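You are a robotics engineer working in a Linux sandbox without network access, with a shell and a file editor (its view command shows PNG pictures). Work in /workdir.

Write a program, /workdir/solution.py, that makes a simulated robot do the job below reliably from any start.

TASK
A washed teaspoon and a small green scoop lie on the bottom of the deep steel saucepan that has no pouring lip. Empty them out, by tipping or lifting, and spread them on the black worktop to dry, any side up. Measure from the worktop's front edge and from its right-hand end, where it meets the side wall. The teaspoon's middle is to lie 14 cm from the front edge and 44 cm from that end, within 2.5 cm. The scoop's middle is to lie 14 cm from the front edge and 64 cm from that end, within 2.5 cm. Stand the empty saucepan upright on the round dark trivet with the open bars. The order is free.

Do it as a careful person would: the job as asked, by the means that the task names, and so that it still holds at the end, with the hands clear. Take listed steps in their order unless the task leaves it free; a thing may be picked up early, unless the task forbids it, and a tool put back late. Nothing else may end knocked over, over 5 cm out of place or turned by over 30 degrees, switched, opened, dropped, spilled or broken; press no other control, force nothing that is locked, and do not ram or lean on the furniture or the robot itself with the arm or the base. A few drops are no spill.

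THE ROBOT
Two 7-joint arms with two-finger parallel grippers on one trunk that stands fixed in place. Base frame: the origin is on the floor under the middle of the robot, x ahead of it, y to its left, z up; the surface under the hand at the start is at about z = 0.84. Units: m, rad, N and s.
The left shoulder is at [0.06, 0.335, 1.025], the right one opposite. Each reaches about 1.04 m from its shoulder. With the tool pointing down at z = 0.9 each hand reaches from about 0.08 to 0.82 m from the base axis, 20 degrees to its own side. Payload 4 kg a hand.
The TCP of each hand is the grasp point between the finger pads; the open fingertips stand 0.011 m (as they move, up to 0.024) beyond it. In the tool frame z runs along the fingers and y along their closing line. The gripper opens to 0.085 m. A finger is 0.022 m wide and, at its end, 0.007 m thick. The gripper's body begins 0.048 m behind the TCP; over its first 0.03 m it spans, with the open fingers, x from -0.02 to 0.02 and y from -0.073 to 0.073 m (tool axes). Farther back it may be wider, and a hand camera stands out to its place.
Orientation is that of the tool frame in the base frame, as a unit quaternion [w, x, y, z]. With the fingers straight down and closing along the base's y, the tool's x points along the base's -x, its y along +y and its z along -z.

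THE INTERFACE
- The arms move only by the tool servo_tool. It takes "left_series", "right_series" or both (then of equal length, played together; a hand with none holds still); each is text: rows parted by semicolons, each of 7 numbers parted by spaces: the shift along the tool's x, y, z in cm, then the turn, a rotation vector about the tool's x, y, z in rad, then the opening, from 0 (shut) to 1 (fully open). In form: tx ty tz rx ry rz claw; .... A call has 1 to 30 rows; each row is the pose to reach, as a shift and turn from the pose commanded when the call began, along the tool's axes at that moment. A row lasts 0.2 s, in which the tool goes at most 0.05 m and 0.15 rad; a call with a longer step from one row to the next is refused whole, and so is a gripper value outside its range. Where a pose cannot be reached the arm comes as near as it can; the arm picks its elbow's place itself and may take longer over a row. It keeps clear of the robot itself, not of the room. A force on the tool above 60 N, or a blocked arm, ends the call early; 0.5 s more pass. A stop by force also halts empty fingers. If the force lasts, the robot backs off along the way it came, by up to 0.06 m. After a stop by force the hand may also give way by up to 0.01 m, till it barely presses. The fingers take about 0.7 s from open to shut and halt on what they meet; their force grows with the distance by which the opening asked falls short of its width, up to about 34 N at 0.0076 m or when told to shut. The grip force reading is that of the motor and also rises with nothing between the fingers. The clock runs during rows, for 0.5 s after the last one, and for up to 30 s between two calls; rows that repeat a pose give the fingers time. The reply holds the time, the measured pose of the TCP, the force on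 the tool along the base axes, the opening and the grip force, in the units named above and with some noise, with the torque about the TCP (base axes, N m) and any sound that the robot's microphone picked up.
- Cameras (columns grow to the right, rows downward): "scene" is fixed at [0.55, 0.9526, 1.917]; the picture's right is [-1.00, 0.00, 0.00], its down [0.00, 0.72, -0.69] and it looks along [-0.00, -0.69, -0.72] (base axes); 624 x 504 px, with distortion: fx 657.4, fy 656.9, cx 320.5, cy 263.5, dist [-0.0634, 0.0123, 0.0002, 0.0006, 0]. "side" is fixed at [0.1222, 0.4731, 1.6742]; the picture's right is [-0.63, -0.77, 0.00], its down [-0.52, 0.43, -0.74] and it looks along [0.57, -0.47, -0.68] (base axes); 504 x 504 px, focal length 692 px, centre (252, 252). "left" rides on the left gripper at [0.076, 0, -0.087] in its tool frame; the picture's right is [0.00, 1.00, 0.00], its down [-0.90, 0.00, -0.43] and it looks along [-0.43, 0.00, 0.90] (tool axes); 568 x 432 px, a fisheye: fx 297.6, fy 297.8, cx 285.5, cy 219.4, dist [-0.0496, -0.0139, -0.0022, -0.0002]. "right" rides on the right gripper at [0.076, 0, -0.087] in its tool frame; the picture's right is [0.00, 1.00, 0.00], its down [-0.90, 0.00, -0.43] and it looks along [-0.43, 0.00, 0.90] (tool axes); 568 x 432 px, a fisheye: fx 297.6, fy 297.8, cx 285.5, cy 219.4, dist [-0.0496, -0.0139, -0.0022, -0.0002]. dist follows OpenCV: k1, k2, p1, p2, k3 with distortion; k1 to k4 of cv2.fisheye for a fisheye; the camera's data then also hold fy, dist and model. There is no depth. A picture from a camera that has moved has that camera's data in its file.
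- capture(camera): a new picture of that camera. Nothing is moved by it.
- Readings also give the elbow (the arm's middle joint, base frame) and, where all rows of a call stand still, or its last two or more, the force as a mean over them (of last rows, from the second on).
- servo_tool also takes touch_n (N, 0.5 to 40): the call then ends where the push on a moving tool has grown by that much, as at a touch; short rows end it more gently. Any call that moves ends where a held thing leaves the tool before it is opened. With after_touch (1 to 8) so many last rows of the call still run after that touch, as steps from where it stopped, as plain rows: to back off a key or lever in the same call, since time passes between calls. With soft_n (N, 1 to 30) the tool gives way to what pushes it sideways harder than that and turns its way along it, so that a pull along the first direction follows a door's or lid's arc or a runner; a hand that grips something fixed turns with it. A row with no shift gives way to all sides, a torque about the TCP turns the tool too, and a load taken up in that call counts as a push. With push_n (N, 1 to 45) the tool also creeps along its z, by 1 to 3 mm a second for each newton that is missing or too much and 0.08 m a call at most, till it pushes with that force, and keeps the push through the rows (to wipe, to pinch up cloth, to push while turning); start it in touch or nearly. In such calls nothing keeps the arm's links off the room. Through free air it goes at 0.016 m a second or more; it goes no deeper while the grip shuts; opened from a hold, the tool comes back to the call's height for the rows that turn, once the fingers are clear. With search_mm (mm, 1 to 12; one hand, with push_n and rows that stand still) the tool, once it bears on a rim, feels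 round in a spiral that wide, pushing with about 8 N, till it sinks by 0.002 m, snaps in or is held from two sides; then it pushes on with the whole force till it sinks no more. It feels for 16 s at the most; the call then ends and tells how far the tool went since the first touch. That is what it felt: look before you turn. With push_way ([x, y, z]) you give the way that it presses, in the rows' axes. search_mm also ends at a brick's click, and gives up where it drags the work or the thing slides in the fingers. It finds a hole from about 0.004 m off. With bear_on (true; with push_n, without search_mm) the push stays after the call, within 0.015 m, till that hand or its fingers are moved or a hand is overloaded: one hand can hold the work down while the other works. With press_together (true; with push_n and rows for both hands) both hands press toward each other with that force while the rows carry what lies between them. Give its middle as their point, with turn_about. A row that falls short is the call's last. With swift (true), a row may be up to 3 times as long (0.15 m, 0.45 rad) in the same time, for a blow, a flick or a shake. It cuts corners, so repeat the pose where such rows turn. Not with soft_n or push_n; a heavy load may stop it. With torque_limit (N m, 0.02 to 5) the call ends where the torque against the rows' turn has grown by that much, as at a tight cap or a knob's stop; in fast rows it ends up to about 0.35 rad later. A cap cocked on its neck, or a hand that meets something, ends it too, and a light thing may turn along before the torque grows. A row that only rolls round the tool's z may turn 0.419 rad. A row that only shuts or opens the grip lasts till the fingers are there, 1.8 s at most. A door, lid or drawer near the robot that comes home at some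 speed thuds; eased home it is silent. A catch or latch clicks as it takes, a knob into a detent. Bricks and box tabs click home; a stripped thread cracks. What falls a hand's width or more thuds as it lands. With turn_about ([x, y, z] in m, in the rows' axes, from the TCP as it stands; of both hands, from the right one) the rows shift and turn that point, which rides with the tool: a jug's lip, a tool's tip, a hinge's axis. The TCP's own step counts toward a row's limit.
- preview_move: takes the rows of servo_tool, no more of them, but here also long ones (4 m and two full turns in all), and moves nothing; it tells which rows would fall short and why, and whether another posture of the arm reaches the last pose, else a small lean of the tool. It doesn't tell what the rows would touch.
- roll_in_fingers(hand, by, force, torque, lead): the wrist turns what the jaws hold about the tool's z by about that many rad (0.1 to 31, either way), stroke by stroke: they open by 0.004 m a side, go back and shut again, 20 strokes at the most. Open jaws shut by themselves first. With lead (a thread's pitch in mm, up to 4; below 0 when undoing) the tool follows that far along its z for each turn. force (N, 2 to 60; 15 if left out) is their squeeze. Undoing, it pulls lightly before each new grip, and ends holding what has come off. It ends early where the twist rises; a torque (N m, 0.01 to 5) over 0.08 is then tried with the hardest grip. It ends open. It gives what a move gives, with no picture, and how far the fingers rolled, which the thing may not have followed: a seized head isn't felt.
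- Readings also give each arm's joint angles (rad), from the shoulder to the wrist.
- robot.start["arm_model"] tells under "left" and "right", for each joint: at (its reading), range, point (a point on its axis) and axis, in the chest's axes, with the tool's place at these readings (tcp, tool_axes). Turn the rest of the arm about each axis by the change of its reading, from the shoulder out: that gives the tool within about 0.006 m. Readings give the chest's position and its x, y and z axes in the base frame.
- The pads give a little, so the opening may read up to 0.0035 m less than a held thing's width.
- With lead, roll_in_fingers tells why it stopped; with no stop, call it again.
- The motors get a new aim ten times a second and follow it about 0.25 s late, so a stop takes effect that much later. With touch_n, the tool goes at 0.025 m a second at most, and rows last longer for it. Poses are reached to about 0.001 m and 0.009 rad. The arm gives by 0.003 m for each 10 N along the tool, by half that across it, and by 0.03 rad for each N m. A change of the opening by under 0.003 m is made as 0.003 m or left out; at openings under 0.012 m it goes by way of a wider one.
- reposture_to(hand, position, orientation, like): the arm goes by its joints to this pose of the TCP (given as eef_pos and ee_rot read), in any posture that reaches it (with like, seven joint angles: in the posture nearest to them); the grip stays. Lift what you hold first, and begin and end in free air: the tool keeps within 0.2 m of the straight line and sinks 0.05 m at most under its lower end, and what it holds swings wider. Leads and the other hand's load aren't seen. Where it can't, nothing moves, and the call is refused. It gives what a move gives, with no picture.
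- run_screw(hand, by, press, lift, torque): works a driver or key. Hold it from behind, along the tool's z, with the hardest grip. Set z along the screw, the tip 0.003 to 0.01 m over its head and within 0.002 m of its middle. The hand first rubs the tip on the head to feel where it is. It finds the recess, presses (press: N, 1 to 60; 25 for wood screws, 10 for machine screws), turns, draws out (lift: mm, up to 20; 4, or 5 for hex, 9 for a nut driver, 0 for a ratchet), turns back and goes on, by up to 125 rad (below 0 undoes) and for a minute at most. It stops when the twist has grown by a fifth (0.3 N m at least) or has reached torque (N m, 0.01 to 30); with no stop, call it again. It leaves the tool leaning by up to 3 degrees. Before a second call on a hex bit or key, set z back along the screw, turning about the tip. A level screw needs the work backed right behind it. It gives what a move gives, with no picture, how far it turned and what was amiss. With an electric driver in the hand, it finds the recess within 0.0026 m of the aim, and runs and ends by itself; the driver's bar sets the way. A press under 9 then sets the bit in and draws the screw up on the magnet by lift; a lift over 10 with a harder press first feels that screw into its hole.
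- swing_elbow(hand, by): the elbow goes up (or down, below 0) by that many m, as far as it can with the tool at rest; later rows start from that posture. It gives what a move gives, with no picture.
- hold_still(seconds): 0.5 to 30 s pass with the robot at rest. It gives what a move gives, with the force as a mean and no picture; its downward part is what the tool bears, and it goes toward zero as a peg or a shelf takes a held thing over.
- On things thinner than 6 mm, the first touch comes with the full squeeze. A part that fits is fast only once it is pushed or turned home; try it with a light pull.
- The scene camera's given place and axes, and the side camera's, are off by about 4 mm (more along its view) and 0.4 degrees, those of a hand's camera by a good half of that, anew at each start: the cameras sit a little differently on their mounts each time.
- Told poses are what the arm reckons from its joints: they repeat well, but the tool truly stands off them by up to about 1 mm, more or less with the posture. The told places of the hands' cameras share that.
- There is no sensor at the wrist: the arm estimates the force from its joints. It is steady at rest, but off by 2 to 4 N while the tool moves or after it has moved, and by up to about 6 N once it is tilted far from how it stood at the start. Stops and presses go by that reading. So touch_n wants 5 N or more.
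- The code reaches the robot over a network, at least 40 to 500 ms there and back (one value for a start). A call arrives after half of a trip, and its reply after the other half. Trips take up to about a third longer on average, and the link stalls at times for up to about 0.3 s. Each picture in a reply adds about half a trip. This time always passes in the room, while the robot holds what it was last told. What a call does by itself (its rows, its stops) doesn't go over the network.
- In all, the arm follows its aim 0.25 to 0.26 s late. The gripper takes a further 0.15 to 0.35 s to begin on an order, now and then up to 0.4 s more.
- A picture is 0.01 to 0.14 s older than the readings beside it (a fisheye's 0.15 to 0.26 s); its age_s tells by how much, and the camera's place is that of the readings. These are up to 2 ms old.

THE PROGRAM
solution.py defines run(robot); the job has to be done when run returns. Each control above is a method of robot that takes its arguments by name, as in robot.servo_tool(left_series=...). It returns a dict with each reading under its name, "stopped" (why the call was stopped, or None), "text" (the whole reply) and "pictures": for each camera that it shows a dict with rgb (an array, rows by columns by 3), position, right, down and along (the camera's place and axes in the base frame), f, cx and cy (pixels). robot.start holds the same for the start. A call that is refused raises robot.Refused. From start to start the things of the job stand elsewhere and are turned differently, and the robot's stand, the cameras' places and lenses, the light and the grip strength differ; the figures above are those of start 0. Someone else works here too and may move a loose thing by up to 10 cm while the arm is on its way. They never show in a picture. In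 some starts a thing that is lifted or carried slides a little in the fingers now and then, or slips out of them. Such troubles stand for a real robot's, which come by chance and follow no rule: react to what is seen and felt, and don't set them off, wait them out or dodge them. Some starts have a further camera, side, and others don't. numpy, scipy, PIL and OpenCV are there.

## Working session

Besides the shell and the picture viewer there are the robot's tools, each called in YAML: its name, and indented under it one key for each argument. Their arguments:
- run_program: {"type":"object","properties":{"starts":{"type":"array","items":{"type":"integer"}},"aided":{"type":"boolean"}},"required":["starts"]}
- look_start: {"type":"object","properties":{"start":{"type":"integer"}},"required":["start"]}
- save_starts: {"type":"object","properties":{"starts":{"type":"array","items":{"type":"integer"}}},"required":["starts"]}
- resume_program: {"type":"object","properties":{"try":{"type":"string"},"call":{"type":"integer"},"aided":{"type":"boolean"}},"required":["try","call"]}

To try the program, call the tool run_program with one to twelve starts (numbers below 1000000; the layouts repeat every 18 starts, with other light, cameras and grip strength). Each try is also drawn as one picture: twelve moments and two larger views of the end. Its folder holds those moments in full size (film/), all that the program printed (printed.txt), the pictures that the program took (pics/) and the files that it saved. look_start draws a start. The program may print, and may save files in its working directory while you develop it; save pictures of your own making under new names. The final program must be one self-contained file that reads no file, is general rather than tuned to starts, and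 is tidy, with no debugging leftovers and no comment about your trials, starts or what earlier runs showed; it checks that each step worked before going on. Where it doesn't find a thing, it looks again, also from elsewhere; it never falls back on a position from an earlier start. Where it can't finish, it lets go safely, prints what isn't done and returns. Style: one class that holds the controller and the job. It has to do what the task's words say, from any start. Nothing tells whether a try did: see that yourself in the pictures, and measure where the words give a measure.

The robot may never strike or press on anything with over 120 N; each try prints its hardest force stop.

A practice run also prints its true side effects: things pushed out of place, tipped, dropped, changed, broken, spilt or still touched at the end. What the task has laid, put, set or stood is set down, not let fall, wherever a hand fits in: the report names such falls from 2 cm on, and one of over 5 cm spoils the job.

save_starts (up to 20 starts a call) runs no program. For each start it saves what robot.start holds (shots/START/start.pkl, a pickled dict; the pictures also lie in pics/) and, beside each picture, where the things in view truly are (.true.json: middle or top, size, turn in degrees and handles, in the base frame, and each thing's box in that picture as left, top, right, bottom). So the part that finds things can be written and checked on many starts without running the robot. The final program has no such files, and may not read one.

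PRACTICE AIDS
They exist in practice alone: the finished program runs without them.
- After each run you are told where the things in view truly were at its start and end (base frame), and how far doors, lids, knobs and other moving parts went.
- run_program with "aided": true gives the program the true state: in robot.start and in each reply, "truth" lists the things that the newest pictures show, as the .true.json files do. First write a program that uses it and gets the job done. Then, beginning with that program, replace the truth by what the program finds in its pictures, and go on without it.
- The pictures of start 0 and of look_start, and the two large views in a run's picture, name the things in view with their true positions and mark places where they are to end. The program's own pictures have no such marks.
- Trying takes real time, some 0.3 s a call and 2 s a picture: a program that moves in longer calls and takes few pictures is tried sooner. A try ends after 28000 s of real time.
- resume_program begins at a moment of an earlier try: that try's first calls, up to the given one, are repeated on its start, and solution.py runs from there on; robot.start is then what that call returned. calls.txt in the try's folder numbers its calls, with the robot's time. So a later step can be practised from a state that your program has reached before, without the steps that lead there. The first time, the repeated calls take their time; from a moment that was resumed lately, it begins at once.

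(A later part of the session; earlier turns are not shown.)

run_program:
  starts: [3001,3002,3003,3004,3005,3006]

```text
start 3001: the program ran to its end; ended at 245 s after 109 calls; force stops 0; side effects: none; picture: runs/042_start3001/film.png
truly, at the start (base frame, m): teaspoon middle [0.61, 0.1, 0.852], turned -90.0 degrees; black stone worktop top [0.59, 0.35, 0.84], turned -90.0 degrees; measuring scoop middle [0.56, 0.126, 0.854], turned -90.0 degrees; saucepan middle [0.673, 0.1, 0.889], turned 0.0 degrees; trivet middle [0.844, -0.135, 0.849], turned -167.0 degrees; jar lid middle [0.545, 0.358, 0.943], turned -90.0 degrees; milk powder jar middle [0.545, 0.358, 0.894], turned -90.0 degrees; kettle plug middle [0.376, -0.507, 1.028], turned 180.0 degrees; side wall socket switch middle [0.422, -0.517, 1.04], turned to 0.0 degrees (shut 0.0, open 10.0); dish cloth middle [0.353, -0.388, 0.843], its own corners [[0.269, -0.298, 0.843], [0.263, -0.466, 0.843], [0.432, -0.474, 0.844], [0.437, -0.305, 0.843]], 100% lying open; kettle base middle [0.52, -0.415, 0.852], turned -28.0 degrees; kettle cord middle [0.534, -0.509, 0.864]
truly, at the end (base frame, m): teaspoon middle [0.392, -0.098, 0.847], turned -88.0 degrees; black stone worktop top [0.59, 0.35, 0.84], turned -90.0 degrees; measuring scoop middle [0.393, 0.102, 0.849], turned -86.0 degrees; saucepan middle [0.761, -0.122, 0.907], turned 172.0 degrees; trivet middle [0.844, -0.135, 0.849], turned -167.0 degrees; kettle plug middle [0.376, -0.507, 1.028], turned 180.0 degrees; side wall socket switch middle [0.422, -0.517, 1.04], turned to 0.0 degrees (shut 0.0, open 10.0); dish cloth middle [0.353, -0.388, 0.843], its own corners [[0.269, -0.298, 0.843], [0.263, -0.466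, 0.843], [0.432, -0.474, 0.844], [0.437, -0.305, 0.843]], 100% lying open; jar lid middle [0.545, 0.358, 0.943], turned -90.0 degrees; kettle base middle [0.52, -0.415, 0.852], turned -28.0 degrees; kettle cord middle [0.534, -0.509, 0.864]; milk powder jar middle [0.545, 0.358, 0.894], turned -90.0 degrees
truly, parts that move: side wall socket switch turns from 0 (shut) to 10 (open) degrees: 0 at the start, 0 to 0 on the way, 0 at the end; top drawer slides from 0 (shut) to 567 (open) mm: 0 at the start, 0 to 0 on the way, 0 at the end; left food cupboard door turns from 0 (shut) to 108 (open) degrees: 0 at the start, 0 to 0 on the way, 0 at the end; second drawer slides from 0 (shut) to 567 (open) mm: 0 at the start, 0 to 0 on the way, 0 at the end
All is in place.

start 3002: the program ran to its end; ended at 319 s after 138 calls; force stops 0; side effects: none; picture: runs/042_start3002/film.png
truly, at the start (base frame, m): teaspoon middle [0.76, 0.1, 0.852], turned -90.0 degrees; black stone worktop top [0.74, 0.35, 0.84], turned -90.0 degrees; measuring scoop middle [0.71, 0.126, 0.854], turned -90.0 degrees; saucepan middle [0.823, 0.1, 0.889], turned 0.0 degrees; trivet middle [0.95, -0.211, 0.849], turned -48.0 degrees; dish cloth middle [0.503, -0.387, 0.843], its own corners [[0.419, -0.298, 0.843], [0.414, -0.466, 0.843], [0.582, -0.474, 0.844], [0.587, -0.305, 0.843]], 100% lying open; kettle plug middle [0.526, -0.507, 1.028], turned -180.0 degrees; side wall socket switch middle [0.572, -0.517, 1.04], turned to 0.0 degrees (shut 0.0, open 10.0); kettle base middle [0.67, -0.415, 0.852], turned -28.0 degrees
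truly, at the end (base frame, m): teaspoon middle [0.538, -0.097, 0.847], turned -110.0 degrees; black stone worktop top [0.74, 0.35, 0.84], turned -90.0 degrees; measuring scoop middle [0.543, 0.103, 0.849], turned 112.0 degrees; saucepan middle [0.867, -0.221, 0.907], turned -173.0 degrees; trivet middle [0.95, -0.211, 0.849], turned -48.0 degrees; kettle plug middle [0.526, -0.507, 1.028], turned -180.0 degrees; side wall socket switch middle [0.572, -0.517, 1.04], turned to 0.0 degrees (shut 0.0, open 10.0); dish cloth middle [0.503, -0.387, 0.843], its own corners [[0.419, -0.298, 0.843], [0.414, -0.466, 0.843], [0.582, -0.474, 0.844], [0.587, -0.305, 0.843]], 100% lying open; kettle base middle [0.67, -0.415, 0.852], turned -28.0 degrees; jar lid middle [0.695, 0.358, 0.943], turned -90.0 degrees; kettle cord middle [0.684, -0.508, 0.864]
truly, parts that move: side wall socket switch turns from 0 (shut) to 10 (open) degrees: 0 at the start, 0 to 0 on the way, 0 at the end; top drawer slides from 0 (shut) to 567 (open) mm: 0 at the start, 0 to 0 on the way, 0 at the end; second drawer slides from 0 (shut) to 567 (open) mm: 0 at the start, 0 to 0 on the way, 0 at the end; left food cupboard door turns from 0 (shut) to 108 (open) degrees: 0 at the start, 0 to 0 on the way, 0 at the end
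All is in place.

start 3003: the program ran to its end; ended at 260 s after 119 calls; force stops 0; side effects: none; picture: runs/042_start3003/film.png
truly, at the start (base frame, m): teaspoon middle [0.71, 0.15, 0.852], turned -90.0 degrees; black stone worktop top [0.69, 0.4, 0.84], turned -90.0 degrees; measuring scoop middle [0.66, 0.176, 0.854], turned -90.0 degrees; saucepan middle [0.773, 0.15, 0.889], turned 0.0 degrees; trivet middle [0.672, -0.129, 0.849], turned 83.0 degrees; jar lid middle [0.645, 0.408, 0.943], turned -90.0 degrees; kettle plug middle [0.476, -0.457, 1.028], turned 180.0 degrees; milk powder jar middle [0.645, 0.408, 0.894], turned -90.0 degrees; side wall socket switch middle [0.522, -0.467, 1.04], turned to 0.0 degrees (shut 0.0, open 10.0); dish cloth middle [0.453, -0.338, 0.843], its own corners [[0.369, -0.248, 0.843], [0.363, -0.417, 0.843], [0.532, -0.424, 0.844], [0.537, -0.255, 0.843]], 100% lying open
truly, at the end (base frame, m): teaspoon middle [0.49, -0.044, 0.847], turned -91.0 degrees; black stone worktop top [0.69, 0.4, 0.84], turned -90.0 degrees; measuring scoop middle [0.49, 0.15, 0.849], turned -57.0 degrees; saucepan middle [0.589, -0.129, 0.907], turned -179.0 degrees; trivet middle [0.672, -0.129, 0.849], turned 83.0 degrees; kettle plug middle [0.476, -0.457, 1.028], turned 180.0 degrees; side wall socket switch middle [0.522, -0.467, 1.04], turned to 0.0 degrees (shut 0.0, open 10.0); dish cloth middle [0.453, -0.338, 0.843], its own corners [[0.369, -0.248, 0.843], [0.363, -0.417, 0.843], [0.532, -0.424, 0.844], [0.537, -0.255, 0.843]], 100% lying open; jar lid middle [0.645, 0.408, 0.943], turned -90.0 degrees; kettle base middle [0.62, -0.365, 0.852], turned -28.0 degrees; kettle cord middle [0.634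, -0.459, 0.864]; milk powder jar middle [0.645, 0.408, 0.894], turned -90.0 degrees
truly, parts that move: side wall socket switch turns from 0 (shut) to 10 (open) degrees: 0 at the start, 0 to 0 on the way, 0 at the end; top drawer slides from 0 (shut) to 567 (open) mm: 0 at the start, 0 to 0 on the way, 0 at the end
All is in place.

start 3004: the program ran to its end; ended at 239 s after 104 calls; force stops 0; side effects: none; picture: runs/042_start3004/film.png
truly, at the start (base frame, m): teaspoon middle [0.679, -0.467, 0.852], turned -135.0 degrees; black stone worktop top [0.842, -0.276, 0.84], turned -135.0 degrees; measuring scoop middle [0.662, -0.413, 0.854], turned -135.0 degrees; saucepan middle [0.724, -0.511, 0.889], turned -45.0 degrees; trivet middle [0.567, -0.863, 0.849], turned 132.0 degrees; jar lid middle [0.815, -0.238, 0.943], turned -135.0 degrees; dish cloth middle [0.152, -0.63, 0.843], its own corners [[0.156, -0.507, 0.843], [0.033, -0.622, 0.843], [0.147, -0.747, 0.844], [0.27, -0.631, 0.843]], 100% lying open
truly, at the end (base frame, m): teaspoon middle [0.379, -0.453, 0.847], turned -137.0 degrees; black stone worktop top [0.842, -0.276, 0.84], turned -135.0 degrees; measuring scoop middle [0.518, -0.317, 0.849], turned -131.0 degrees; saucepan middle [0.5, -0.819, 0.907], turned 146.0 degrees; trivet middle [0.567, -0.863, 0.849], turned 132.0 degrees; kettle plug middle [0.084, -0.73, 1.028], turned 135.0 degrees; side wall socket switch middle [0.11, -0.77, 1.04], turned to 0.0 degrees (shut 0.0, open 10.0); dish cloth middle [0.152, -0.63, 0.843], its own corners [[0.156, -0.507, 0.843], [0.033, -0.622, 0.843], [0.147, -0.747, 0.844], [0.27, -0.631, 0.843]], 100% lying open; kettle base middle [0.251, -0.767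, 0.852], turned -73.0 degrees
truly, parts that move: side wall socket switch turns from 0 (shut) to 10 (open) degrees: 0 at the start, 0 to 0 on the way, 0 at the end; top drawer slides from 0 (shut) to 567 (open) mm: 0 at the start, 0 to 0 on the way, 0 at the end; left food cupboard door turns from 0 (shut) to 108 (open) degrees: 0 at the start, 0 to 0 on the way, 0 at the end; second drawer slides from 0 (shut) to 567 (open) mm: 0 at the start, 0 to 0 on the way, 0 at the end
All is in place.

start 3005: the program ran to its end; ended at 312 s after 144 calls; force stops 0; side effects: none; picture: runs/042_start3005/film.png
truly, at the start (base frame, m): teaspoon middle [0.71, 0.15, 0.852], turned -90.0 degrees; black stone worktop top [0.69, 0.4, 0.84], turned -90.0 degrees; measuring scoop middle [0.66, 0.176, 0.854], turned -90.0 degrees; saucepan middle [0.773, 0.15, 0.889], turned 0.0 degrees; trivet middle [0.909, -0.187, 0.849], turned 102.0 degrees; dish cloth middle [0.453, -0.338, 0.843], its own corners [[0.369, -0.248, 0.843], [0.363, -0.417, 0.843], [0.532, -0.424, 0.844], [0.537, -0.255, 0.843]], 100% lying open; jar lid middle [0.645, 0.408, 0.943], turned -90.0 degrees; kettle plug middle [0.476, -0.457, 1.028], turned 180.0 degrees; side wall socket switch middle [0.522, -0.467, 1.04], turned to 0.0 degrees (shut 0.0, open 10.0); milk powder jar middle [0.645, 0.408, 0.894], turned -90.0 degrees; kettle base middle [0.62, -0.365, 0.852], turned -28.0 degrees
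truly, at the end (base frame, m): teaspoon middle [0.49, -0.048, 0.847], turned -92.0 degrees; black stone worktop top [0.69, 0.4, 0.84], turned -90.0 degrees; measuring scoop middle [0.491, 0.15, 0.849], turned -172.0 degrees; saucepan middle [0.826, -0.186, 0.907], turned 179.0 degrees; trivet middle [0.909, -0.187, 0.849], turned 102.0 degrees; kettle plug middle [0.476, -0.457, 1.028], turned 180.0 degrees; side wall socket switch middle [0.522, -0.467, 1.04], turned to 0.0 degrees (shut 0.0, open 10.0); dish cloth middle [0.453, -0.338, 0.843], its own corners [[0.369, -0.248, 0.843], [0.363, -0.417, 0.843], [0.532, -0.424, 0.844], [0.537, -0.255, 0.843]], 100% lying open; jar lid middle [0.645, 0.408, 0.943], turned -90.0 degrees; kettle base middle [0.62, -0.365, 0.852], turned -28.0 degrees; kettle cord middle [0.634, -0.459, 0.864]; milk powder jar middle [0.645, 0.408, 0.894], turned -90.0 degrees
truly, parts that move: side wall socket switch turns from 0 (shut) to 10 (open) degrees: 0 at the start, 0 to 0 on the way, 0 at the end; top drawer slides from 0 (shut) to 567 (open) mm: 0 at the start, 0 to 0 on the way, 0 at the end; left food cupboard door turns from 0 (shut) to 108 (open) degrees: 0 at the start, 0 to 0 on the way, 0 at the end; second drawer slides from 0 (shut) to 567 (open) mm: 0 at the start, 0 to 0 on the way, 0 at the end
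Trouble: the left hand fell short (stopped in row 12 (left hand): the held thing left the tool; the commanded pose is now the measured one).
Trouble: the right hand fell short (stopped in row 5 (right hand): the held thing left the tool; the commanded pose is now the measured one).
All is in place.

start 3006: the program ran to its end; ended at 279 s after 119 calls; force stops 0; side effects: none; picture: runs/042_start3006/film.png
truly, at the start (base frame, m): teaspoon middle [0.71, 0.15, 0.852], turned -90.0 degrees; black stone worktop top [0.69, 0.4, 0.84], turned -90.0 degrees; measuring scoop middle [0.66, 0.176, 0.854], turned -90.0 degrees; saucepan middle [0.773, 0.15, 0.889], turned 0.0 degrees; trivet middle [0.91, -0.054, 0.849], turned 1.0 degrees; kettle plug middle [0.476, -0.457, 1.028], turned 180.0 degrees; side wall socket switch middle [0.522, -0.467, 1.04], turned to 0.0 degrees (shut 0.0, open 10.0); dish cloth middle [0.453, -0.338, 0.843], its own corners [[0.369, -0.248, 0.843], [0.363, -0.417, 0.843], [0.532, -0.424, 0.844], [0.537, -0.255, 0.843]], 100% lying open
truly, at the end (base frame, m): teaspoon middle [0.486, -0.054, 0.847], turned -103.0 degrees; black stone worktop top [0.69, 0.4, 0.84], turned -90.0 degrees; measuring scoop middle [0.499, 0.148, 0.849], turned -91.0 degrees; saucepan middle [0.83, -0.077, 0.907], turned -164.0 degrees; trivet middle [0.91, -0.054, 0.849], turned 1.0 degrees; kettle plug middle [0.476, -0.457, 1.028], turned 180.0 degrees; side wall socket switch middle [0.522, -0.467, 1.04], turned to 0.0 degrees (shut 0.0, open 10.0); dish cloth middle [0.453, -0.338, 0.843], its own corners [[0.369, -0.248, 0.843], [0.363, -0.417, 0.843], [0.532, -0.424, 0.844], [0.537, -0.255, 0.843]], 100% lying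 open; jar lid middle [0.645, 0.408, 0.943], turned -90.0 degrees; kettle base middle [0.62, -0.365, 0.852], turned -28.0 degrees; kettle cord middle [0.634, -0.459, 0.864]; milk powder jar middle [0.645, 0.408, 0.894], turned -90.0 degrees
truly, parts that move: side wall socket switch turns from 0 (shut) to 10 (open) degrees: 0 at the start, 0 to 0 on the way, 0 at the end; top drawer slides from 0 (shut) to 567 (open) mm: 0 at the start, 0 to 0 on the way, 0 at the end; left food cupboard door turns from 0 (shut) to 108 (open) degrees: 0 at the start, 0 to 0 on the way, 0 at the end
Trouble: the left hand fell short (stopped in row 5 (left hand): the held thing left the tool; the commanded pose is now the measured one).
All is in place.
```

run_program:
  starts: [3007,3008,3009,3010,3011,3012]

```text
start 3007: the program ran to its end; ended at 304 s after 119 calls; force stops 0; side effects: none; picture: runs/043_start3007/film.png
truly, at the start (base frame, m): teaspoon middle [0.76, 0.15, 0.852], turned -90.0 degrees; black stone worktop top [0.74, 0.4, 0.84], turned -90.0 degrees; measuring scoop middle [0.71, 0.176, 0.854], turned -90.0 degrees; saucepan middle [0.823, 0.15, 0.889], turned 0.0 degrees; trivet middle [0.991, -0.166, 0.849], turned -34.0 degrees; jar lid middle [0.695, 0.408, 0.943], turned -90.0 degrees; kettle plug middle [0.526, -0.457, 1.028], turned 180.0 degrees; milk powder jar middle [0.695, 0.408, 0.894], turned -90.0 degrees; side wall socket switch middle [0.572, -0.467, 1.04], turned to 0.0 degrees (shut 0.0, open 10.0); dish cloth middle [0.503, -0.338, 0.843], its own corners [[0.419, -0.248, 0.843], [0.413, -0.417, 0.843], [0.582, -0.424, 0.844], [0.587, -0.255, 0.843]], 100% lying open
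truly, at the end (base frame, m): teaspoon middle [0.54, -0.046, 0.847], turned -93.0 degrees; black stone worktop top [0.74, 0.4, 0.84], turned -90.0 degrees; measuring scoop middle [0.535, 0.152, 0.849], turned 135.0 degrees; saucepan middle [0.912, -0.196, 0.907], turned -156.0 degrees; trivet middle [0.991, -0.166, 0.849], turned -34.0 degrees; kettle plug middle [0.526, -0.457, 1.028], turned 180.0 degrees; side wall socket switch middle [0.572, -0.467, 1.04], turned to 0.0 degrees (shut 0.0, open 10.0); dish cloth middle [0.503, -0.338, 0.843], its own corners [[0.419, -0.248, 0.843], [0.413, -0.417, 0.843], [0.582, -0.424, 0.844], [0.587, -0.255, 0.843]], 100% lying open; jar lid middle [0.695, 0.408, 0.943], turned -90.0 degrees; kettle base middle [0.67, -0.365, 0.852], turned -28.0 degrees
truly, parts that move: side wall socket switch turns from 0 (shut) to 10 (open) degrees: 0 at the start, 0 to 0 on the way, 0 at the end; top drawer slides from 0 (shut) to 567 (open) mm: 0 at the start, 0 to 0 on the way, 0 at the end; left food cupboard door turns from 0 (shut) to 108 (open) degrees: 0 at the start, 0 to 0 on the way, 0 at the end
Trouble: the right hand fell short (stopped in row 6 (right hand): the held thing left the tool; the commanded pose is now the measured one).
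All is in place.

start 3008: the program ran to its end; ended at 226 s after 104 calls; force stops 0; side effects: none; picture: runs/043_start3008/film.png
truly, at the start (base frame, m): teaspoon middle [0.76, 0.1, 0.852], turned -90.0 degrees; black stone worktop top [0.74, 0.35, 0.84], turned -90.0 degrees; measuring scoop middle [0.71, 0.126, 0.854], turned -90.0 degrees; saucepan middle [0.823, 0.1, 0.889], turned 0.0 degrees; trivet middle [0.992, -0.262, 0.849], turned 172.0 degrees; kettle plug middle [0.526, -0.507, 1.028], turned 180.0 degrees; dish cloth middle [0.503, -0.388, 0.843], its own corners [[0.419, -0.298, 0.843], [0.413, -0.467, 0.843], [0.582, -0.474, 0.844], [0.587, -0.305, 0.843]], 100% lying open; jar lid middle [0.695, 0.358, 0.943], turned -90.0 degrees; side wall socket switch middle [0.572, -0.517, 1.04], turned to 0.0 degrees (shut 0.0, open 10.0); milk powder jar middle [0.695, 0.358, 0.894], turned -90.0 degrees; kettle base middle [0.67, -0.415, 0.852], turned -28.0 degrees
truly, at the end (base frame, m): teaspoon middle [0.542, -0.098, 0.847], turned -90.0 degrees; black stone worktop top [0.74, 0.35, 0.84], turned -90.0 degrees; measuring scoop middle [0.537, 0.105, 0.849], turned 134.0 degrees; saucepan middle [0.907, -0.254, 0.907], turned 175.0 degrees; trivet middle [0.992, -0.262, 0.849], turned 172.0 degrees; kettle plug middle [0.526, -0.507, 1.028], turned 180.0 degrees; side wall socket switch middle [0.572, -0.517, 1.04], turned to 0.0 degrees (shut 0.0, open 10.0); dish cloth middle [0.503, -0.388, 0.843], its own corners [[0.419, -0.298, 0.843], [0.413, -0.467, 0.843], [0.582, -0.474, 0.844], [0.587, -0.305, 0.843]], 100% lying open; kettle base middle [0.67, -0.415, 0.852], turned -28.0 degrees; jar lid middle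 [0.695, 0.358, 0.943], turned -90.0 degrees; kettle cord middle [0.684, -0.509, 0.864]
truly, parts that move: side wall socket switch turns from 0 (shut) to 10 (open) degrees: 0 at the start, 0 to 0 on the way, 0 at the end; top drawer slides from 0 (shut) to 567 (open) mm: 0 at the start, 0 to 0 on the way, 0 at the end; second drawer slides from 0 (shut) to 567 (open) mm: 0 at the start, 0 to 0 on the way, 0 at the end; left food cupboard door turns from 0 (shut) to 108 (open) degrees: 0 at the start, 0 to 0 on the way, 0 at the end
All is in place.

start 3009: the program ran to its end; ended at 225 s after 101 calls; force stops 0; side effects: none; picture: runs/043_start3009/film.png
truly, at the start (base frame, m): teaspoon middle [0.71, 0.1, 0.852], turned -90.0 degrees; black stone worktop top [0.69, 0.35, 0.84], turned -90.0 degrees; measuring scoop middle [0.66, 0.126, 0.854], turned -90.0 degrees; saucepan middle [0.773, 0.1, 0.889], turned 0.0 degrees; trivet middle [0.856, -0.252, 0.849], turned -155.0 degrees; jar lid middle [0.645, 0.358, 0.943], turned -90.0 degrees; dish cloth middle [0.453, -0.387, 0.843], its own corners [[0.369, -0.298, 0.843], [0.364, -0.466, 0.843], [0.532, -0.474, 0.844], [0.537, -0.305, 0.843]], 100% lying open; kettle plug middle [0.476, -0.507, 1.028], turned -180.0 degrees; milk powder jar middle [0.645, 0.358, 0.894], turned -90.0 degrees; side wall socket switch middle [0.522, -0.517, 1.04], turned to 0.0 degrees (shut 0.0, open 10.0); kettle base middle [0.62, -0.415, 0.852], turned -28.0 degrees
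truly, at the end (base frame, m): teaspoon middle [0.49, -0.1, 0.847], turned -86.0 degrees; black stone worktop top [0.69, 0.35, 0.84], turned -90.0 degrees; measuring scoop middle [0.491, 0.1, 0.849], turned 125.0 degrees; saucepan middle [0.77, -0.264, 0.907], turned -171.0 degrees; trivet middle [0.856, -0.252, 0.849], turned -155.0 degrees; kettle plug middle [0.476, -0.507, 1.028], turned -180.0 degrees; side wall socket switch middle [0.522, -0.517, 1.04], turned to 0.0 degrees (shut 0.0, open 10.0); dish cloth middle [0.453, -0.387, 0.843], its own corners [[0.369, -0.298, 0.843], [0.364, -0.466, 0.843], [0.532, -0.474, 0.844], [0.537, -0.305, 0.843]], 100% lying open; kettle base middle [0.62, -0.415, 0.852], turned -28.0 degrees; jar lid middle [0.645, 0.358, 0.943], turned -90.0 degrees; kettle cord middle [0.634, -0.508, 0.864]; milk powder jar middle [0.645, 0.358, 0.894], turned -90.0 degrees
truly, parts that move: side wall socket switch turns from 0 (shut) to 10 (open) degrees: 0 at the start, 0 to 0 on the way, 0 at the end; top drawer slides from 0 (shut) to 567 (open) mm: 0 at the start, 0 to 0 on the way, 0 at the end; left food cupboard door turns from 0 (shut) to 108 (open) degrees: 0 at the start, 0 to 0 on the way, 0 at the end
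All is in place.

start 3010: the program ran to its end; ended at 227 s after 95 calls; force stops 0; side effects: none; picture: runs/043_start3010/film.png
truly, at the start (base frame, m): teaspoon middle [0.76, 0.1, 0.852], turned -90.0 degrees; black stone worktop top [0.74, 0.35, 0.84], turned -90.0 degrees; measuring scoop middle [0.71, 0.126, 0.854], turned -90.0 degrees; saucepan middle [0.823, 0.1, 0.889], turned 0.0 degrees; trivet middle [0.677, -0.16, 0.849], turned 97.0 degrees; jar lid middle [0.695, 0.358, 0.943], turned -90.0 degrees; milk powder jar middle [0.695, 0.358, 0.894], turned -90.0 degrees; dish cloth middle [0.503, -0.388, 0.843], its own corners [[0.419, -0.298, 0.843], [0.413, -0.467, 0.843], [0.582, -0.474, 0.844], [0.587, -0.305, 0.843]], 100% lying open; kettle plug middle [0.526, -0.507, 1.028], turned 180.0 degrees
truly, at the end (base frame, m): teaspoon middle [0.539, -0.096, 0.847], turned -109.0 degrees; black stone worktop top [0.74, 0.35, 0.84], turned -90.0 degrees; measuring scoop middle [0.539, 0.098, 0.849], turned 122.0 degrees; saucepan middle [0.598, -0.159, 0.907], turned 179.0 degrees; trivet middle [0.677, -0.16, 0.849], turned 97.0 degrees; kettle plug middle [0.526, -0.507, 1.028], turned 180.0 degrees; side wall socket switch middle [0.572, -0.517, 1.04], turned to 0.0 degrees (shut 0.0, open 10.0); dish cloth middle [0.503, -0.388, 0.843], its own corners [[0.419, -0.298, 0.843], [0.413, -0.467, 0.843], [0.582, -0.474, 0.844], [0.587, -0.305, 0.843]], 100% lying open; kettle base middle [0.67, -0.415, 0.852], turned -28.0 degrees; jar lid middle [0.695, 0.358, 0.943], turned -90.0 degrees; kettle cord middle [0.684, -0.509, 0.864]
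truly, parts that move: side wall socket switch turns from 0 (shut) to 10 (open) degrees: 0 at the start, 0 to 0 on the way, 0 at the end; top drawer slides from 0 (shut) to 567 (open) mm: 0 at the start, 0 to 0 on the way, 0 at the end; left food cupboard door turns from 0 (shut) to 108 (open) degrees: 0 at the start, 0 to 0 on the way, 0 at the end; second drawer slides from 0 (shut) to 567 (open) mm: 0 at the start, 0 to 0 on the way, 0 at the end
All is in place.

start 3011: the program ran to its end; ended at 232 s after 97 calls; force stops 0; side effects: none; picture: runs/043_start3011/film.png
truly, at the start (base frame, m): teaspoon middle [0.76, 0.1, 0.852], turned -90.0 degrees; black stone worktop top [0.74, 0.35, 0.84], turned -90.0 degrees; measuring scoop middle [0.71, 0.126, 0.854], turned -90.0 degrees; saucepan middle [0.823, 0.1, 0.889], turned 0.0 degrees; trivet middle [0.887, -0.171, 0.849], turned 25.0 degrees; jar lid middle [0.695, 0.358, 0.943], turned -90.0 degrees; milk powder jar middle [0.695, 0.358, 0.894], turned -90.0 degrees; dish cloth middle [0.503, -0.388, 0.843], its own corners [[0.419, -0.298, 0.843], [0.413, -0.467, 0.843], [0.582, -0.474, 0.844], [0.587, -0.305, 0.843]], 100% lying open; kettle plug middle [0.526, -0.507, 1.028], turned 180.0 degrees
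truly, at the end (base frame, m): teaspoon middle [0.541, -0.101, 0.847], turned -112.0 degrees; black stone worktop top [0.74, 0.35, 0.84], turned -90.0 degrees; measuring scoop middle [0.541, 0.102, 0.849], turned 133.0 degrees; saucepan middle [0.803, -0.178, 0.907], turned -176.0 degrees; trivet middle [0.887, -0.171, 0.849], turned 25.0 degrees; kettle plug middle [0.526, -0.507, 1.028], turned 180.0 degrees; side wall socket switch middle [0.572, -0.517, 1.04], turned to 0.0 degrees (shut 0.0, open 10.0); dish cloth middle [0.503, -0.388, 0.843], its own corners [[0.419, -0.298, 0.843], [0.413, -0.467, 0.843], [0.582, -0.474, 0.844], [0.587, -0.305, 0.843]], 100% lying open; kettle base middle [0.67, -0.415, 0.852], turned -28.0 degrees; jar lid middle [0.695, 0.358, 0.943], turned -90.0 degrees; kettle cord middle [0.684, -0.509, 0.864]
truly, parts that move: side wall socket switch turns from 0 (shut) to 10 (open) degrees: 0 at the start, 0 to 0 on the way, 0 at the end; top drawer slides from 0 (shut) to 567 (open) mm: 0 at the start, 0 to 0 on the way, 0 at the end
All is in place.

start 3012: the program ran to its end; ended at 229 s after 99 calls; force stops 0; side effects: none; picture: runs/043_start3012/film.png
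truly, at the start (base frame, m): teaspoon middle [0.76, 0.15, 0.852], turned -90.0 degrees; black stone worktop top [0.74, 0.4, 0.84], turned -90.0 degrees; measuring scoop middle [0.71, 0.176, 0.854], turned -90.0 degrees; saucepan middle [0.823, 0.15, 0.889], turned 0.0 degrees; trivet middle [0.992, -0.082, 0.849], turned 152.0 degrees; kettle plug middle [0.526, -0.457, 1.028], turned 180.0 degrees; dish cloth middle [0.503, -0.338, 0.843], its own corners [[0.419, -0.248, 0.843], [0.413, -0.417, 0.843], [0.582, -0.424, 0.844], [0.587, -0.255, 0.843]], 100% lying open; side wall socket switch middle [0.572, -0.467, 1.04], turned to 0.0 degrees (shut 0.0, open 10.0); jar lid middle [0.695, 0.408, 0.943], turned -90.0 degrees; milk powder jar middle [0.695, 0.408, 0.894], turned -90.0 degrees; kettle base middle [0.67, -0.365, 0.852], turned -28.0 degrees
truly, at the end (base frame, m): teaspoon middle [0.54, -0.048, 0.847], turned -87.0 degrees; black stone worktop top [0.74, 0.4, 0.84], turned -90.0 degrees; measuring scoop middle [0.539, 0.158, 0.849], turned 138.0 degrees; saucepan middle [0.915, -0.115, 0.907], turned -158.0 degrees; trivet middle [0.992, -0.082, 0.849], turned 152.0 degrees; kettle plug middle [0.526, -0.457, 1.028], turned 180.0 degrees; side wall socket switch middle [0.572, -0.467, 1.04], turned to 0.0 degrees (shut 0.0, open 10.0); dish cloth middle [0.503, -0.338, 0.843], its own corners [[0.419, -0.248, 0.843], [0.413, -0.417, 0.843], [0.582, -0.424, 0.844], [0.587, -0.255, 0.843]], 100% lying open; kettle base middle [0.67, -0.365, 0.852], turned -28.0 degrees; jar lid middle [0.695, 0.408, 0.943], turned -90.0 degrees; kettle cord middle [0.684, -0.459, 0.864]
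truly, parts that move: side wall socket switch turns from 0 (shut) to 10 (open) degrees: 0 at the start, 0 to 0 on the way, 0 at the end; top drawer slides from 0 (shut) to 567 (open) mm: 0 at the start, 0 to 0 on the way, 0 at the end; second drawer slides from 0 (shut) to 567 (open) mm: 0 at the start, 0 to 0 on the way, 0 at the end; left food cupboard door turns from 0 (shut) to 108 (open) degrees: 0 at the start, 0 to 0 on the way, 0 at the end
All is in place.
```

run_program:
  starts: [3013,3014,3015,3016,3017,3018]

```text
start 3013: the program ran to its end; ended at 255 s after 92 calls; force stops 0; side effects: none; picture: runs/044_start3013/film.png
truly, at the start (base frame, m): teaspoon middle [0.76, 0.1, 0.852], turned -90.0 degrees; black stone worktop top [0.74, 0.35, 0.84], turned -90.0 degrees; measuring scoop middle [0.71, 0.126, 0.854], turned -90.0 degrees; saucepan middle [0.823, 0.1, 0.889], turned 0.0 degrees; trivet middle [0.778, -0.16, 0.849], turned -116.0 degrees; dish cloth middle [0.503, -0.387, 0.843], its own corners [[0.419, -0.298, 0.843], [0.414, -0.466, 0.843], [0.582, -0.474, 0.844], [0.587, -0.305, 0.843]], 100% lying open; kettle plug middle [0.526, -0.507, 1.028], turned -180.0 degrees; side wall socket switch middle [0.572, -0.517, 1.04], turned to 0.0 degrees (shut 0.0, open 10.0); jar lid middle [0.695, 0.358, 0.943], turned -90.0 degrees; milk powder jar middle [0.695, 0.358, 0.894], turned -90.0 degrees; kettle base middle [0.67, -0.415, 0.852], turned -28.0 degrees
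truly, at the end (base frame, m): teaspoon middle [0.542, -0.104, 0.847], turned -91.0 degrees; black stone worktop top [0.74, 0.35, 0.84], turned -90.0 degrees; measuring scoop middle [0.542, 0.094, 0.849], turned 135.0 degrees; saucepan middle [0.711, -0.111, 0.907], turned 143.0 degrees; trivet middle [0.778, -0.16, 0.849], turned -117.0 degrees; kettle plug middle [0.526, -0.507, 1.028], turned -180.0 degrees; side wall socket switch middle [0.572, -0.517, 1.04], turned to 0.0 degrees (shut 0.0, open 10.0); dish cloth middle [0.503, -0.387, 0.843], its own corners [[0.419, -0.298, 0.843], [0.414, -0.466, 0.843], [0.582, -0.474, 0.844], [0.587, -0.305, 0.843]], 100% lying open; kettle base middle [0.67, -0.415, 0.852], turned -28.0 degrees; jar lid middle [0.695, 0.358, 0.943], turned -90.0 degrees; kettle cord middle [0.684, -0.508, 0.864]
truly, parts that move: side wall socket switch turns from 0 (shut) to 10 (open) degrees: 0 at the start, 0 to 0 on the way, 0 at the end; top drawer slides from 0 (shut) to 567 (open) mm: 0 at the start, 0 to 0 on the way, 0 at the end; left food cupboard door turns from 0 (shut) to 108 (open) degrees: 0 at the start, 0 to 0 on the way, 0 at the end
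All is in place.

start 3014: the program ran to its end; ended at 228 s after 99 calls; force stops 0; side effects: none; picture: runs/044_start3014/film.png
truly, at the start (base frame, m): teaspoon middle [0.76, 0.15, 0.852], turned -90.0 degrees; black stone worktop top [0.74, 0.4, 0.84], turned -90.0 degrees; measuring scoop middle [0.71, 0.176, 0.854], turned -90.0 degrees; saucepan middle [0.823, 0.15, 0.889], turned 0.0 degrees; trivet middle [0.917, -0.173, 0.849], turned 123.0 degrees; dish cloth middle [0.503, -0.338, 0.843], its own corners [[0.419, -0.248, 0.843], [0.413, -0.417, 0.843], [0.582, -0.424, 0.844], [0.587, -0.255, 0.843]], 100% lying open; kettle plug middle [0.526, -0.457, 1.028], turned 180.0 degrees; side wall socket switch middle [0.572, -0.467, 1.04], turned to 0.0 degrees (shut 0.0, open 10.0); jar lid middle [0.695, 0.408, 0.943], turned -90.0 degrees; milk powder jar middle [0.695, 0.408, 0.894], turned -90.0 degrees; kettle base middle [0.67, -0.365, 0.852], turned -28.0 degrees
truly, at the end (base frame, m): teaspoon middle [0.535, -0.049, 0.847], turned -115.0 degrees; black stone worktop top [0.74, 0.4, 0.84], turned -90.0 degrees; measuring scoop middle [0.542, 0.15, 0.849], turned 136.0 degrees; saucepan middle [0.837, -0.2, 0.907], turned -159.0 degrees; trivet middle [0.917, -0.173, 0.849], turned 123.0 degrees; kettle plug middle [0.526, -0.457, 1.028], turned 180.0 degrees; side wall socket switch middle [0.572, -0.467, 1.04], turned to 0.0 degrees (shut 0.0, open 10.0); dish cloth middle [0.503, -0.338, 0.843], its own corners [[0.419, -0.248, 0.843], [0.413, -0.417, 0.843], [0.582, -0.424, 0.844], [0.587, -0.255, 0.843]], 100% lying open; kettle base middle [0.67, -0.365, 0.852], turned -28.0 degrees; jar lid middle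 [0.695, 0.408, 0.943], turned -90.0 degrees; kettle cord middle [0.684, -0.459, 0.864]
truly, parts that move: side wall socket switch turns from 0 (shut) to 10 (open) degrees: 0 at the start, 0 to 0 on the way, 0 at the end; top drawer slides from 0 (shut) to 567 (open) mm: 0 at the start, 0 to 0 on the way, 0 at the end; left food cupboard door turns from 0 (shut) to 108 (open) degrees: 0 at the start, 0 to 0 on the way, 0 at the end
All is in place.

start 3015: the program ran to its end; ended at 269 s after 123 calls; force stops 0; side effects: none; picture: runs/044_start3015/film.png
truly, at the start (base frame, m): teaspoon middle [0.71, 0.15, 0.852], turned -90.0 degrees; black stone worktop top [0.69, 0.4, 0.84], turned -90.0 degrees; measuring scoop middle [0.66, 0.176, 0.854], turned -90.0 degrees; saucepan middle [0.773, 0.15, 0.889], turned 0.0 degrees; trivet middle [0.855, -0.224, 0.849], turned 66.0 degrees; jar lid middle [0.645, 0.408, 0.943], turned -90.0 degrees; milk powder jar middle [0.645, 0.408, 0.894], turned -90.0 degrees; kettle plug middle [0.476, -0.457, 1.028], turned 180.0 degrees; dish cloth middle [0.453, -0.338, 0.843], its own corners [[0.369, -0.248, 0.843], [0.363, -0.417, 0.843], [0.532, -0.424, 0.844], [0.537, -0.255, 0.843]], 100% lying open; side wall socket switch middle [0.522, -0.467, 1.04], turned to 0.0 degrees (shut 0.0, open 10.0)
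truly, at the end (base frame, m): teaspoon middle [0.49, -0.052, 0.847], turned -118.0 degrees; measuring scoop middle [0.492, 0.146, 0.849], turned -91.0 degrees; saucepan middle [0.774, -0.224, 0.907], turned 179.0 degrees; trivet middle [0.855, -0.224, 0.849], turned 66.0 degrees; kettle plug middle [0.476, -0.457, 1.028], turned 180.0 degrees; side wall socket switch middle [0.522, -0.467, 1.04], turned to 0.0 degrees (shut 0.0, open 10.0); dish cloth middle [0.453, -0.338, 0.843], its own corners [[0.369, -0.248, 0.843], [0.363, -0.417, 0.843], [0.532, -0.424, 0.844], [0.537, -0.255, 0.843]], 100% lying open; jar lid middle [0.645, 0.408, 0.943], turned -90.0 degrees; kettle base middle [0.62, -0.365, 0.852], turned -28.0 degrees; kettle cord middle [0.634, -0.459, 0.864]; milk powder jar middle [0.645, 0.408, 0.894], turned -90.0 degrees
truly, parts that move: side wall socket switch turns from 0 (shut) to 10 (open) degrees: 0 at the start, 0 to 0 on the way, 0 at the end; top drawer slides from 0 (shut) to 567 (open) mm: 0 at the start, 0 to 0 on the way, 0 at the end; left food cupboard door turns from 0 (shut) to 108 (open) degrees: 0 at the start, 0 to 0 on the way, 0 at the end
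Trouble: the right hand fell short (stopped in row 5 (right hand): the held thing left the tool; the commanded pose is now the measured one).
All is in place.

start 3016: the program ran to its end; ended at 364 s after 141 calls; force stops 0; side effects: none; picture: runs/044_start3016/film.png
truly, at the start (base frame, m): teaspoon middle [0.71, 0.15, 0.852], turned -90.0 degrees; black stone worktop top [0.69, 0.4, 0.84], turned -90.0 degrees; measuring scoop middle [0.66, 0.176, 0.854], turned -90.0 degrees; saucepan middle [0.773, 0.15, 0.889], turned 0.0 degrees; trivet middle [0.96, -0.186, 0.849], turned -3.0 degrees; kettle plug middle [0.476, -0.457, 1.028], turned 180.0 degrees; side wall socket switch middle [0.522, -0.467, 1.04], turned to 0.0 degrees (shut 0.0, open 10.0); dish cloth middle [0.453, -0.338, 0.843], its own corners [[0.369, -0.248, 0.843], [0.363, -0.417, 0.843], [0.532, -0.424, 0.844], [0.537, -0.255, 0.843]], 100% lying open; jar lid middle [0.645, 0.408, 0.943], turned -90.0 degrees; milk powder jar middle [0.645, 0.408, 0.894], turned -90.0 degrees; kettle base middle [0.62, -0.365, 0.852], turned -28.0 degrees
truly, at the end (base frame, m): teaspoon middle [0.486, -0.047, 0.847], turned -109.0 degrees; black stone worktop top [0.69, 0.4, 0.84], turned -90.0 degrees; measuring scoop middle [0.498, 0.158, 0.849], turned -93.0 degrees; saucepan middle [0.873, -0.193, 0.907], turned -171.0 degrees; trivet middle [0.96, -0.186, 0.849], turned -3.0 degrees; kettle plug middle [0.476, -0.457, 1.028], turned 180.0 degrees; side wall socket switch middle [0.522, -0.467, 1.04], turned to 0.0 degrees (shut 0.0, open 10.0); dish cloth middle [0.453, -0.338, 0.843], its own corners [[0.369, -0.248, 0.843], [0.363, -0.417, 0.843], [0.532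, -0.424, 0.844], [0.537, -0.255, 0.843]], 100% lying open; jar lid middle [0.645, 0.408, 0.943], turned -90.0 degrees; kettle base middle [0.62, -0.365, 0.852], turned -28.0 degrees; kettle cord middle [0.634, -0.459, 0.864]; milk powder jar middle [0.645, 0.408, 0.894], turned -90.0 degrees
truly, parts that move: side wall socket switch turns from 0 (shut) to 10 (open) degrees: 0 at the start, 0 to 0 on the way, 0 at the end; top drawer slides from 0 (shut) to 567 (open) mm: 0 at the start, 0 to 0 on the way, 0 at the end; second drawer slides from 0 (shut) to 567 (open) mm: 0 at the start, 0 to 0 on the way, 0 at the end; left food cupboard door turns from 0 (shut) to 108 (open) degrees: 0 at the start, 0 to 0 on the way, 0 at the end
All is in place.

start 3017: the program ran to its end; ended at 364 s after 147 calls; force stops 0; side effects: none; picture: runs/044_start3017/film.png
truly, at the start (base frame, m): teaspoon middle [0.71, 0.15, 0.852], turned -90.0 degrees; black stone worktop top [0.69, 0.4, 0.84], turned -90.0 degrees; measuring scoop middle [0.66, 0.176, 0.854], turned -90.0 degrees; saucepan middle [0.773, 0.15, 0.889], turned 0.0 degrees; trivet middle [0.883, -0.148, 0.849], turned 148.0 degrees; kettle plug middle [0.476, -0.457, 1.028], turned 180.0 degrees; dish cloth middle [0.453, -0.338, 0.843], its own corners [[0.369, -0.248, 0.843], [0.363, -0.417, 0.843], [0.532, -0.424, 0.844], [0.537, -0.255, 0.843]], 100% lying open; side wall socket switch middle [0.522, -0.467, 1.04], turned to 0.0 degrees (shut 0.0, open 10.0)
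truly, at the end (base frame, m): teaspoon middle [0.493, -0.053, 0.847], turned -89.0 degrees; black stone worktop top [0.69, 0.4, 0.84], turned -90.0 degrees; measuring scoop middle [0.494, 0.144, 0.849], turned 82.0 degrees; saucepan middle [0.802, -0.126, 0.907], turned 163.0 degrees; trivet middle [0.883, -0.148, 0.849], turned 148.0 degrees; kettle plug middle [0.476, -0.457, 1.028], turned 180.0 degrees; side wall socket switch middle [0.522, -0.467, 1.04], turned to 0.0 degrees (shut 0.0, open 10.0); dish cloth middle [0.453, -0.338, 0.843], its own corners [[0.369, -0.248, 0.843], [0.363, -0.417, 0.843], [0.532, -0.424, 0.844], [0.537, -0.255, 0.843]], 100% lying open; jar lid middle [0.645, 0.408, 0.943], turned -90.0 degrees; kettle base middle [0.62, -0.365, 0.852], turned -28.0 degrees; kettle cord middle [0.634, -0.459, 0.864]; milk powder jar middle [0.645, 0.408, 0.894], turned -90.0 degrees
truly, parts that move: side wall socket switch turns from 0 (shut) to 10 (open) degrees: 0 at the start, 0 to 0 on the way, 0 at the end; top drawer slides from 0 (shut) to 567 (open) mm: 0 at the start, 0 to 0 on the way, 0 at the end; left food cupboard door turns from 0 (shut) to 108 (open) degrees: 0 at the start, 0 to 0 on the way, 0 at the end; second drawer slides from 0 (shut) to 567 (open) mm: 0 at the start, 0 to 0 on the way, 0 at the end
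Trouble: the left hand fell short (stopped in row 12 (left hand): the held thing left the tool; the commanded pose is now the measured one).
All is in place.

start 3018: the program ran to its end; ended at 229 s after 101 calls; force stops 0; side effects: none; picture: runs/044_start3018/film.png
truly, at the start (base frame, m): teaspoon middle [0.76, 0.15, 0.852], turned -90.0 degrees; black stone worktop top [0.74, 0.4, 0.84], turned -90.0 degrees; measuring scoop middle [0.71, 0.176, 0.854], turned -90.0 degrees; saucepan middle [0.823, 0.15, 0.889], turned 0.0 degrees; trivet middle [0.923, -0.164, 0.849], turned 130.0 degrees; jar lid middle [0.695, 0.408, 0.943], turned -90.0 degrees; kettle plug middle [0.526, -0.457, 1.028], turned -180.0 degrees; side wall socket switch middle [0.572, -0.467, 1.04], turned to 0.0 degrees (shut 0.0, open 10.0); milk powder jar middle [0.695, 0.408, 0.894], turned -90.0 degrees; dish cloth middle [0.503, -0.337, 0.843], its own corners [[0.419, -0.248, 0.843], [0.414, -0.416, 0.843], [0.582, -0.424, 0.844], [0.587, -0.255, 0.843]], 100% lying open
truly, at the end (base frame, m): teaspoon middle [0.537, -0.047, 0.847], turned -89.0 degrees; black stone worktop top [0.74, 0.4, 0.84], turned -90.0 degrees; measuring scoop middle [0.536, 0.152, 0.849], turned 140.0 degrees; saucepan middle [0.845, -0.194, 0.907], turned -156.0 degrees; trivet middle [0.923, -0.164, 0.849], turned 130.0 degrees; kettle plug middle [0.526, -0.457, 1.028], turned -180.0 degrees; side wall socket switch middle [0.572, -0.467, 1.04], turned to 0.0 degrees (shut 0.0, open 10.0); dish cloth middle [0.503, -0.337, 0.843], its own corners [[0.419, -0.248, 0.843], [0.414, -0.416, 0.843], [0.582, -0.424, 0.844], [0.587, -0.255, 0.843]], 100% lying open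; kettle base middle [0.67, -0.365, 0.852], turned -28.0 degrees; jar lid middle [0.695, 0.408, 0.943], turned -90.0 degrees; kettle cord middle [0.684, -0.458, 0.864]
truly, parts that move: side wall socket switch turns from 0 (shut) to 10 (open) degrees: 0 at the start, 0 to 0 on the way, 0 at the end; top drawer slides from 0 (shut) to 567 (open) mm: 0 at the start, 0 to 0 on the way, 0 at the end; left food cupboard door turns from 0 (shut) to 108 (open) degrees: 0 at the start, 0 to 0 on the way, 0 at the end
All is in place.
```

View /workdir/runs/044_start3016/film.png

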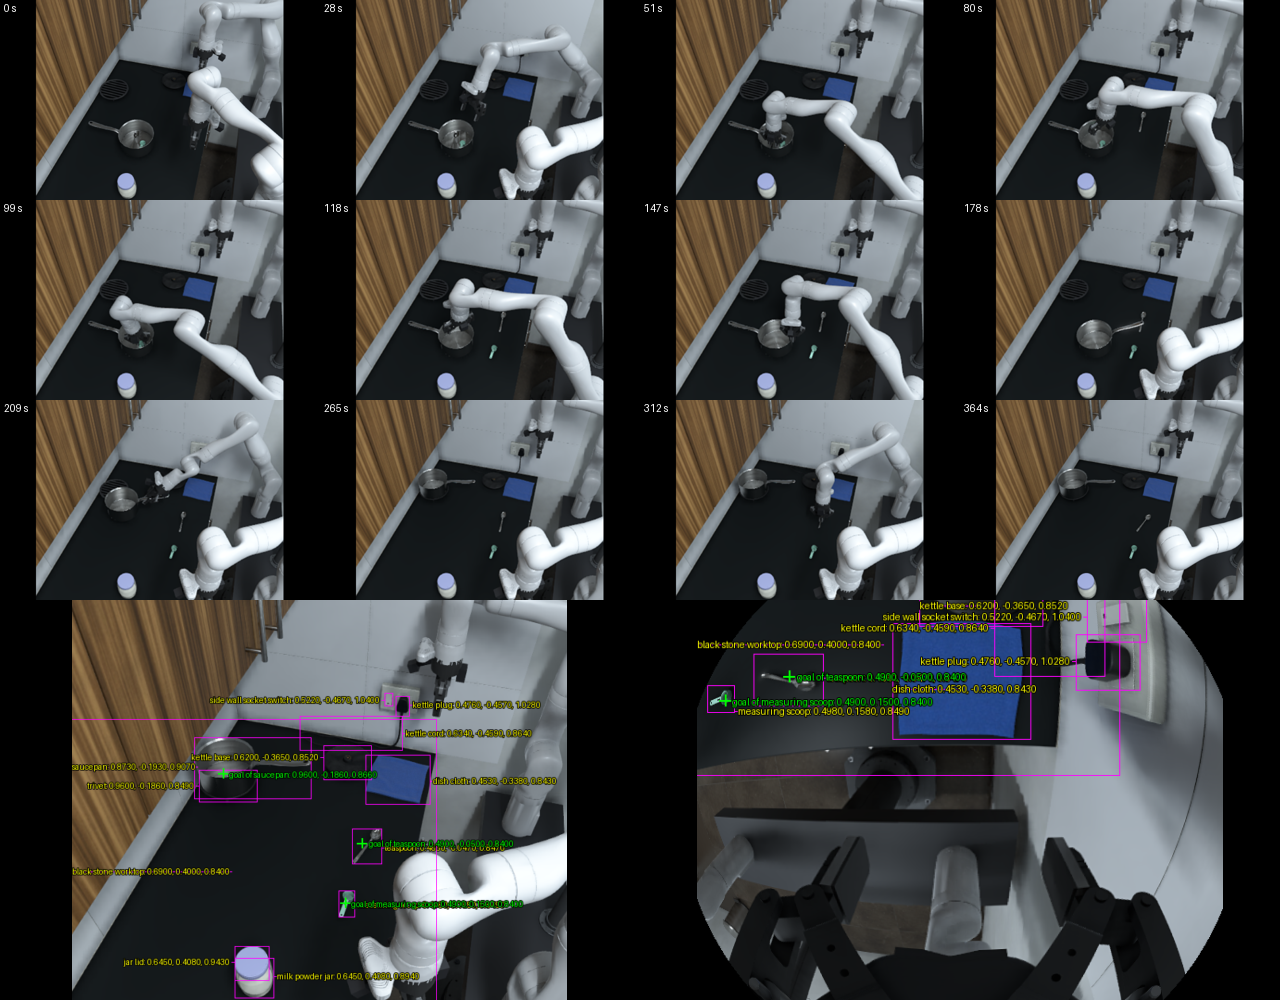

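```bash
cd /workdir && ls runs/044_start3016 && cut -c1-70 runs/044_start3016/calls.txt | awk '{printf "%s | ", $0} END {print ""}' | sed -E 's/ +/ /g' | cut -c1-200; head -5 runs/044_start3016/calls.txt | cut -c1-200
```

```text
calls.txt
film
film.png
pics
printed.txt
solution.py
1 12.0 s reposture_to | 2 20.6 s reposture_to | 3 20.9 s capture | 4 24.1 s reposture_to | 5 24.4 s capture | 6 27.8 s reposture_to | 7 28.1 s capture | 8 36.5 s reposture_to | 9 41.1 s reposture_to |
1 12.0 s reposture_to
2 20.6 s reposture_to
3 20.9 s capture
4 24.1 s reposture_to
5 24.4 s capture
```

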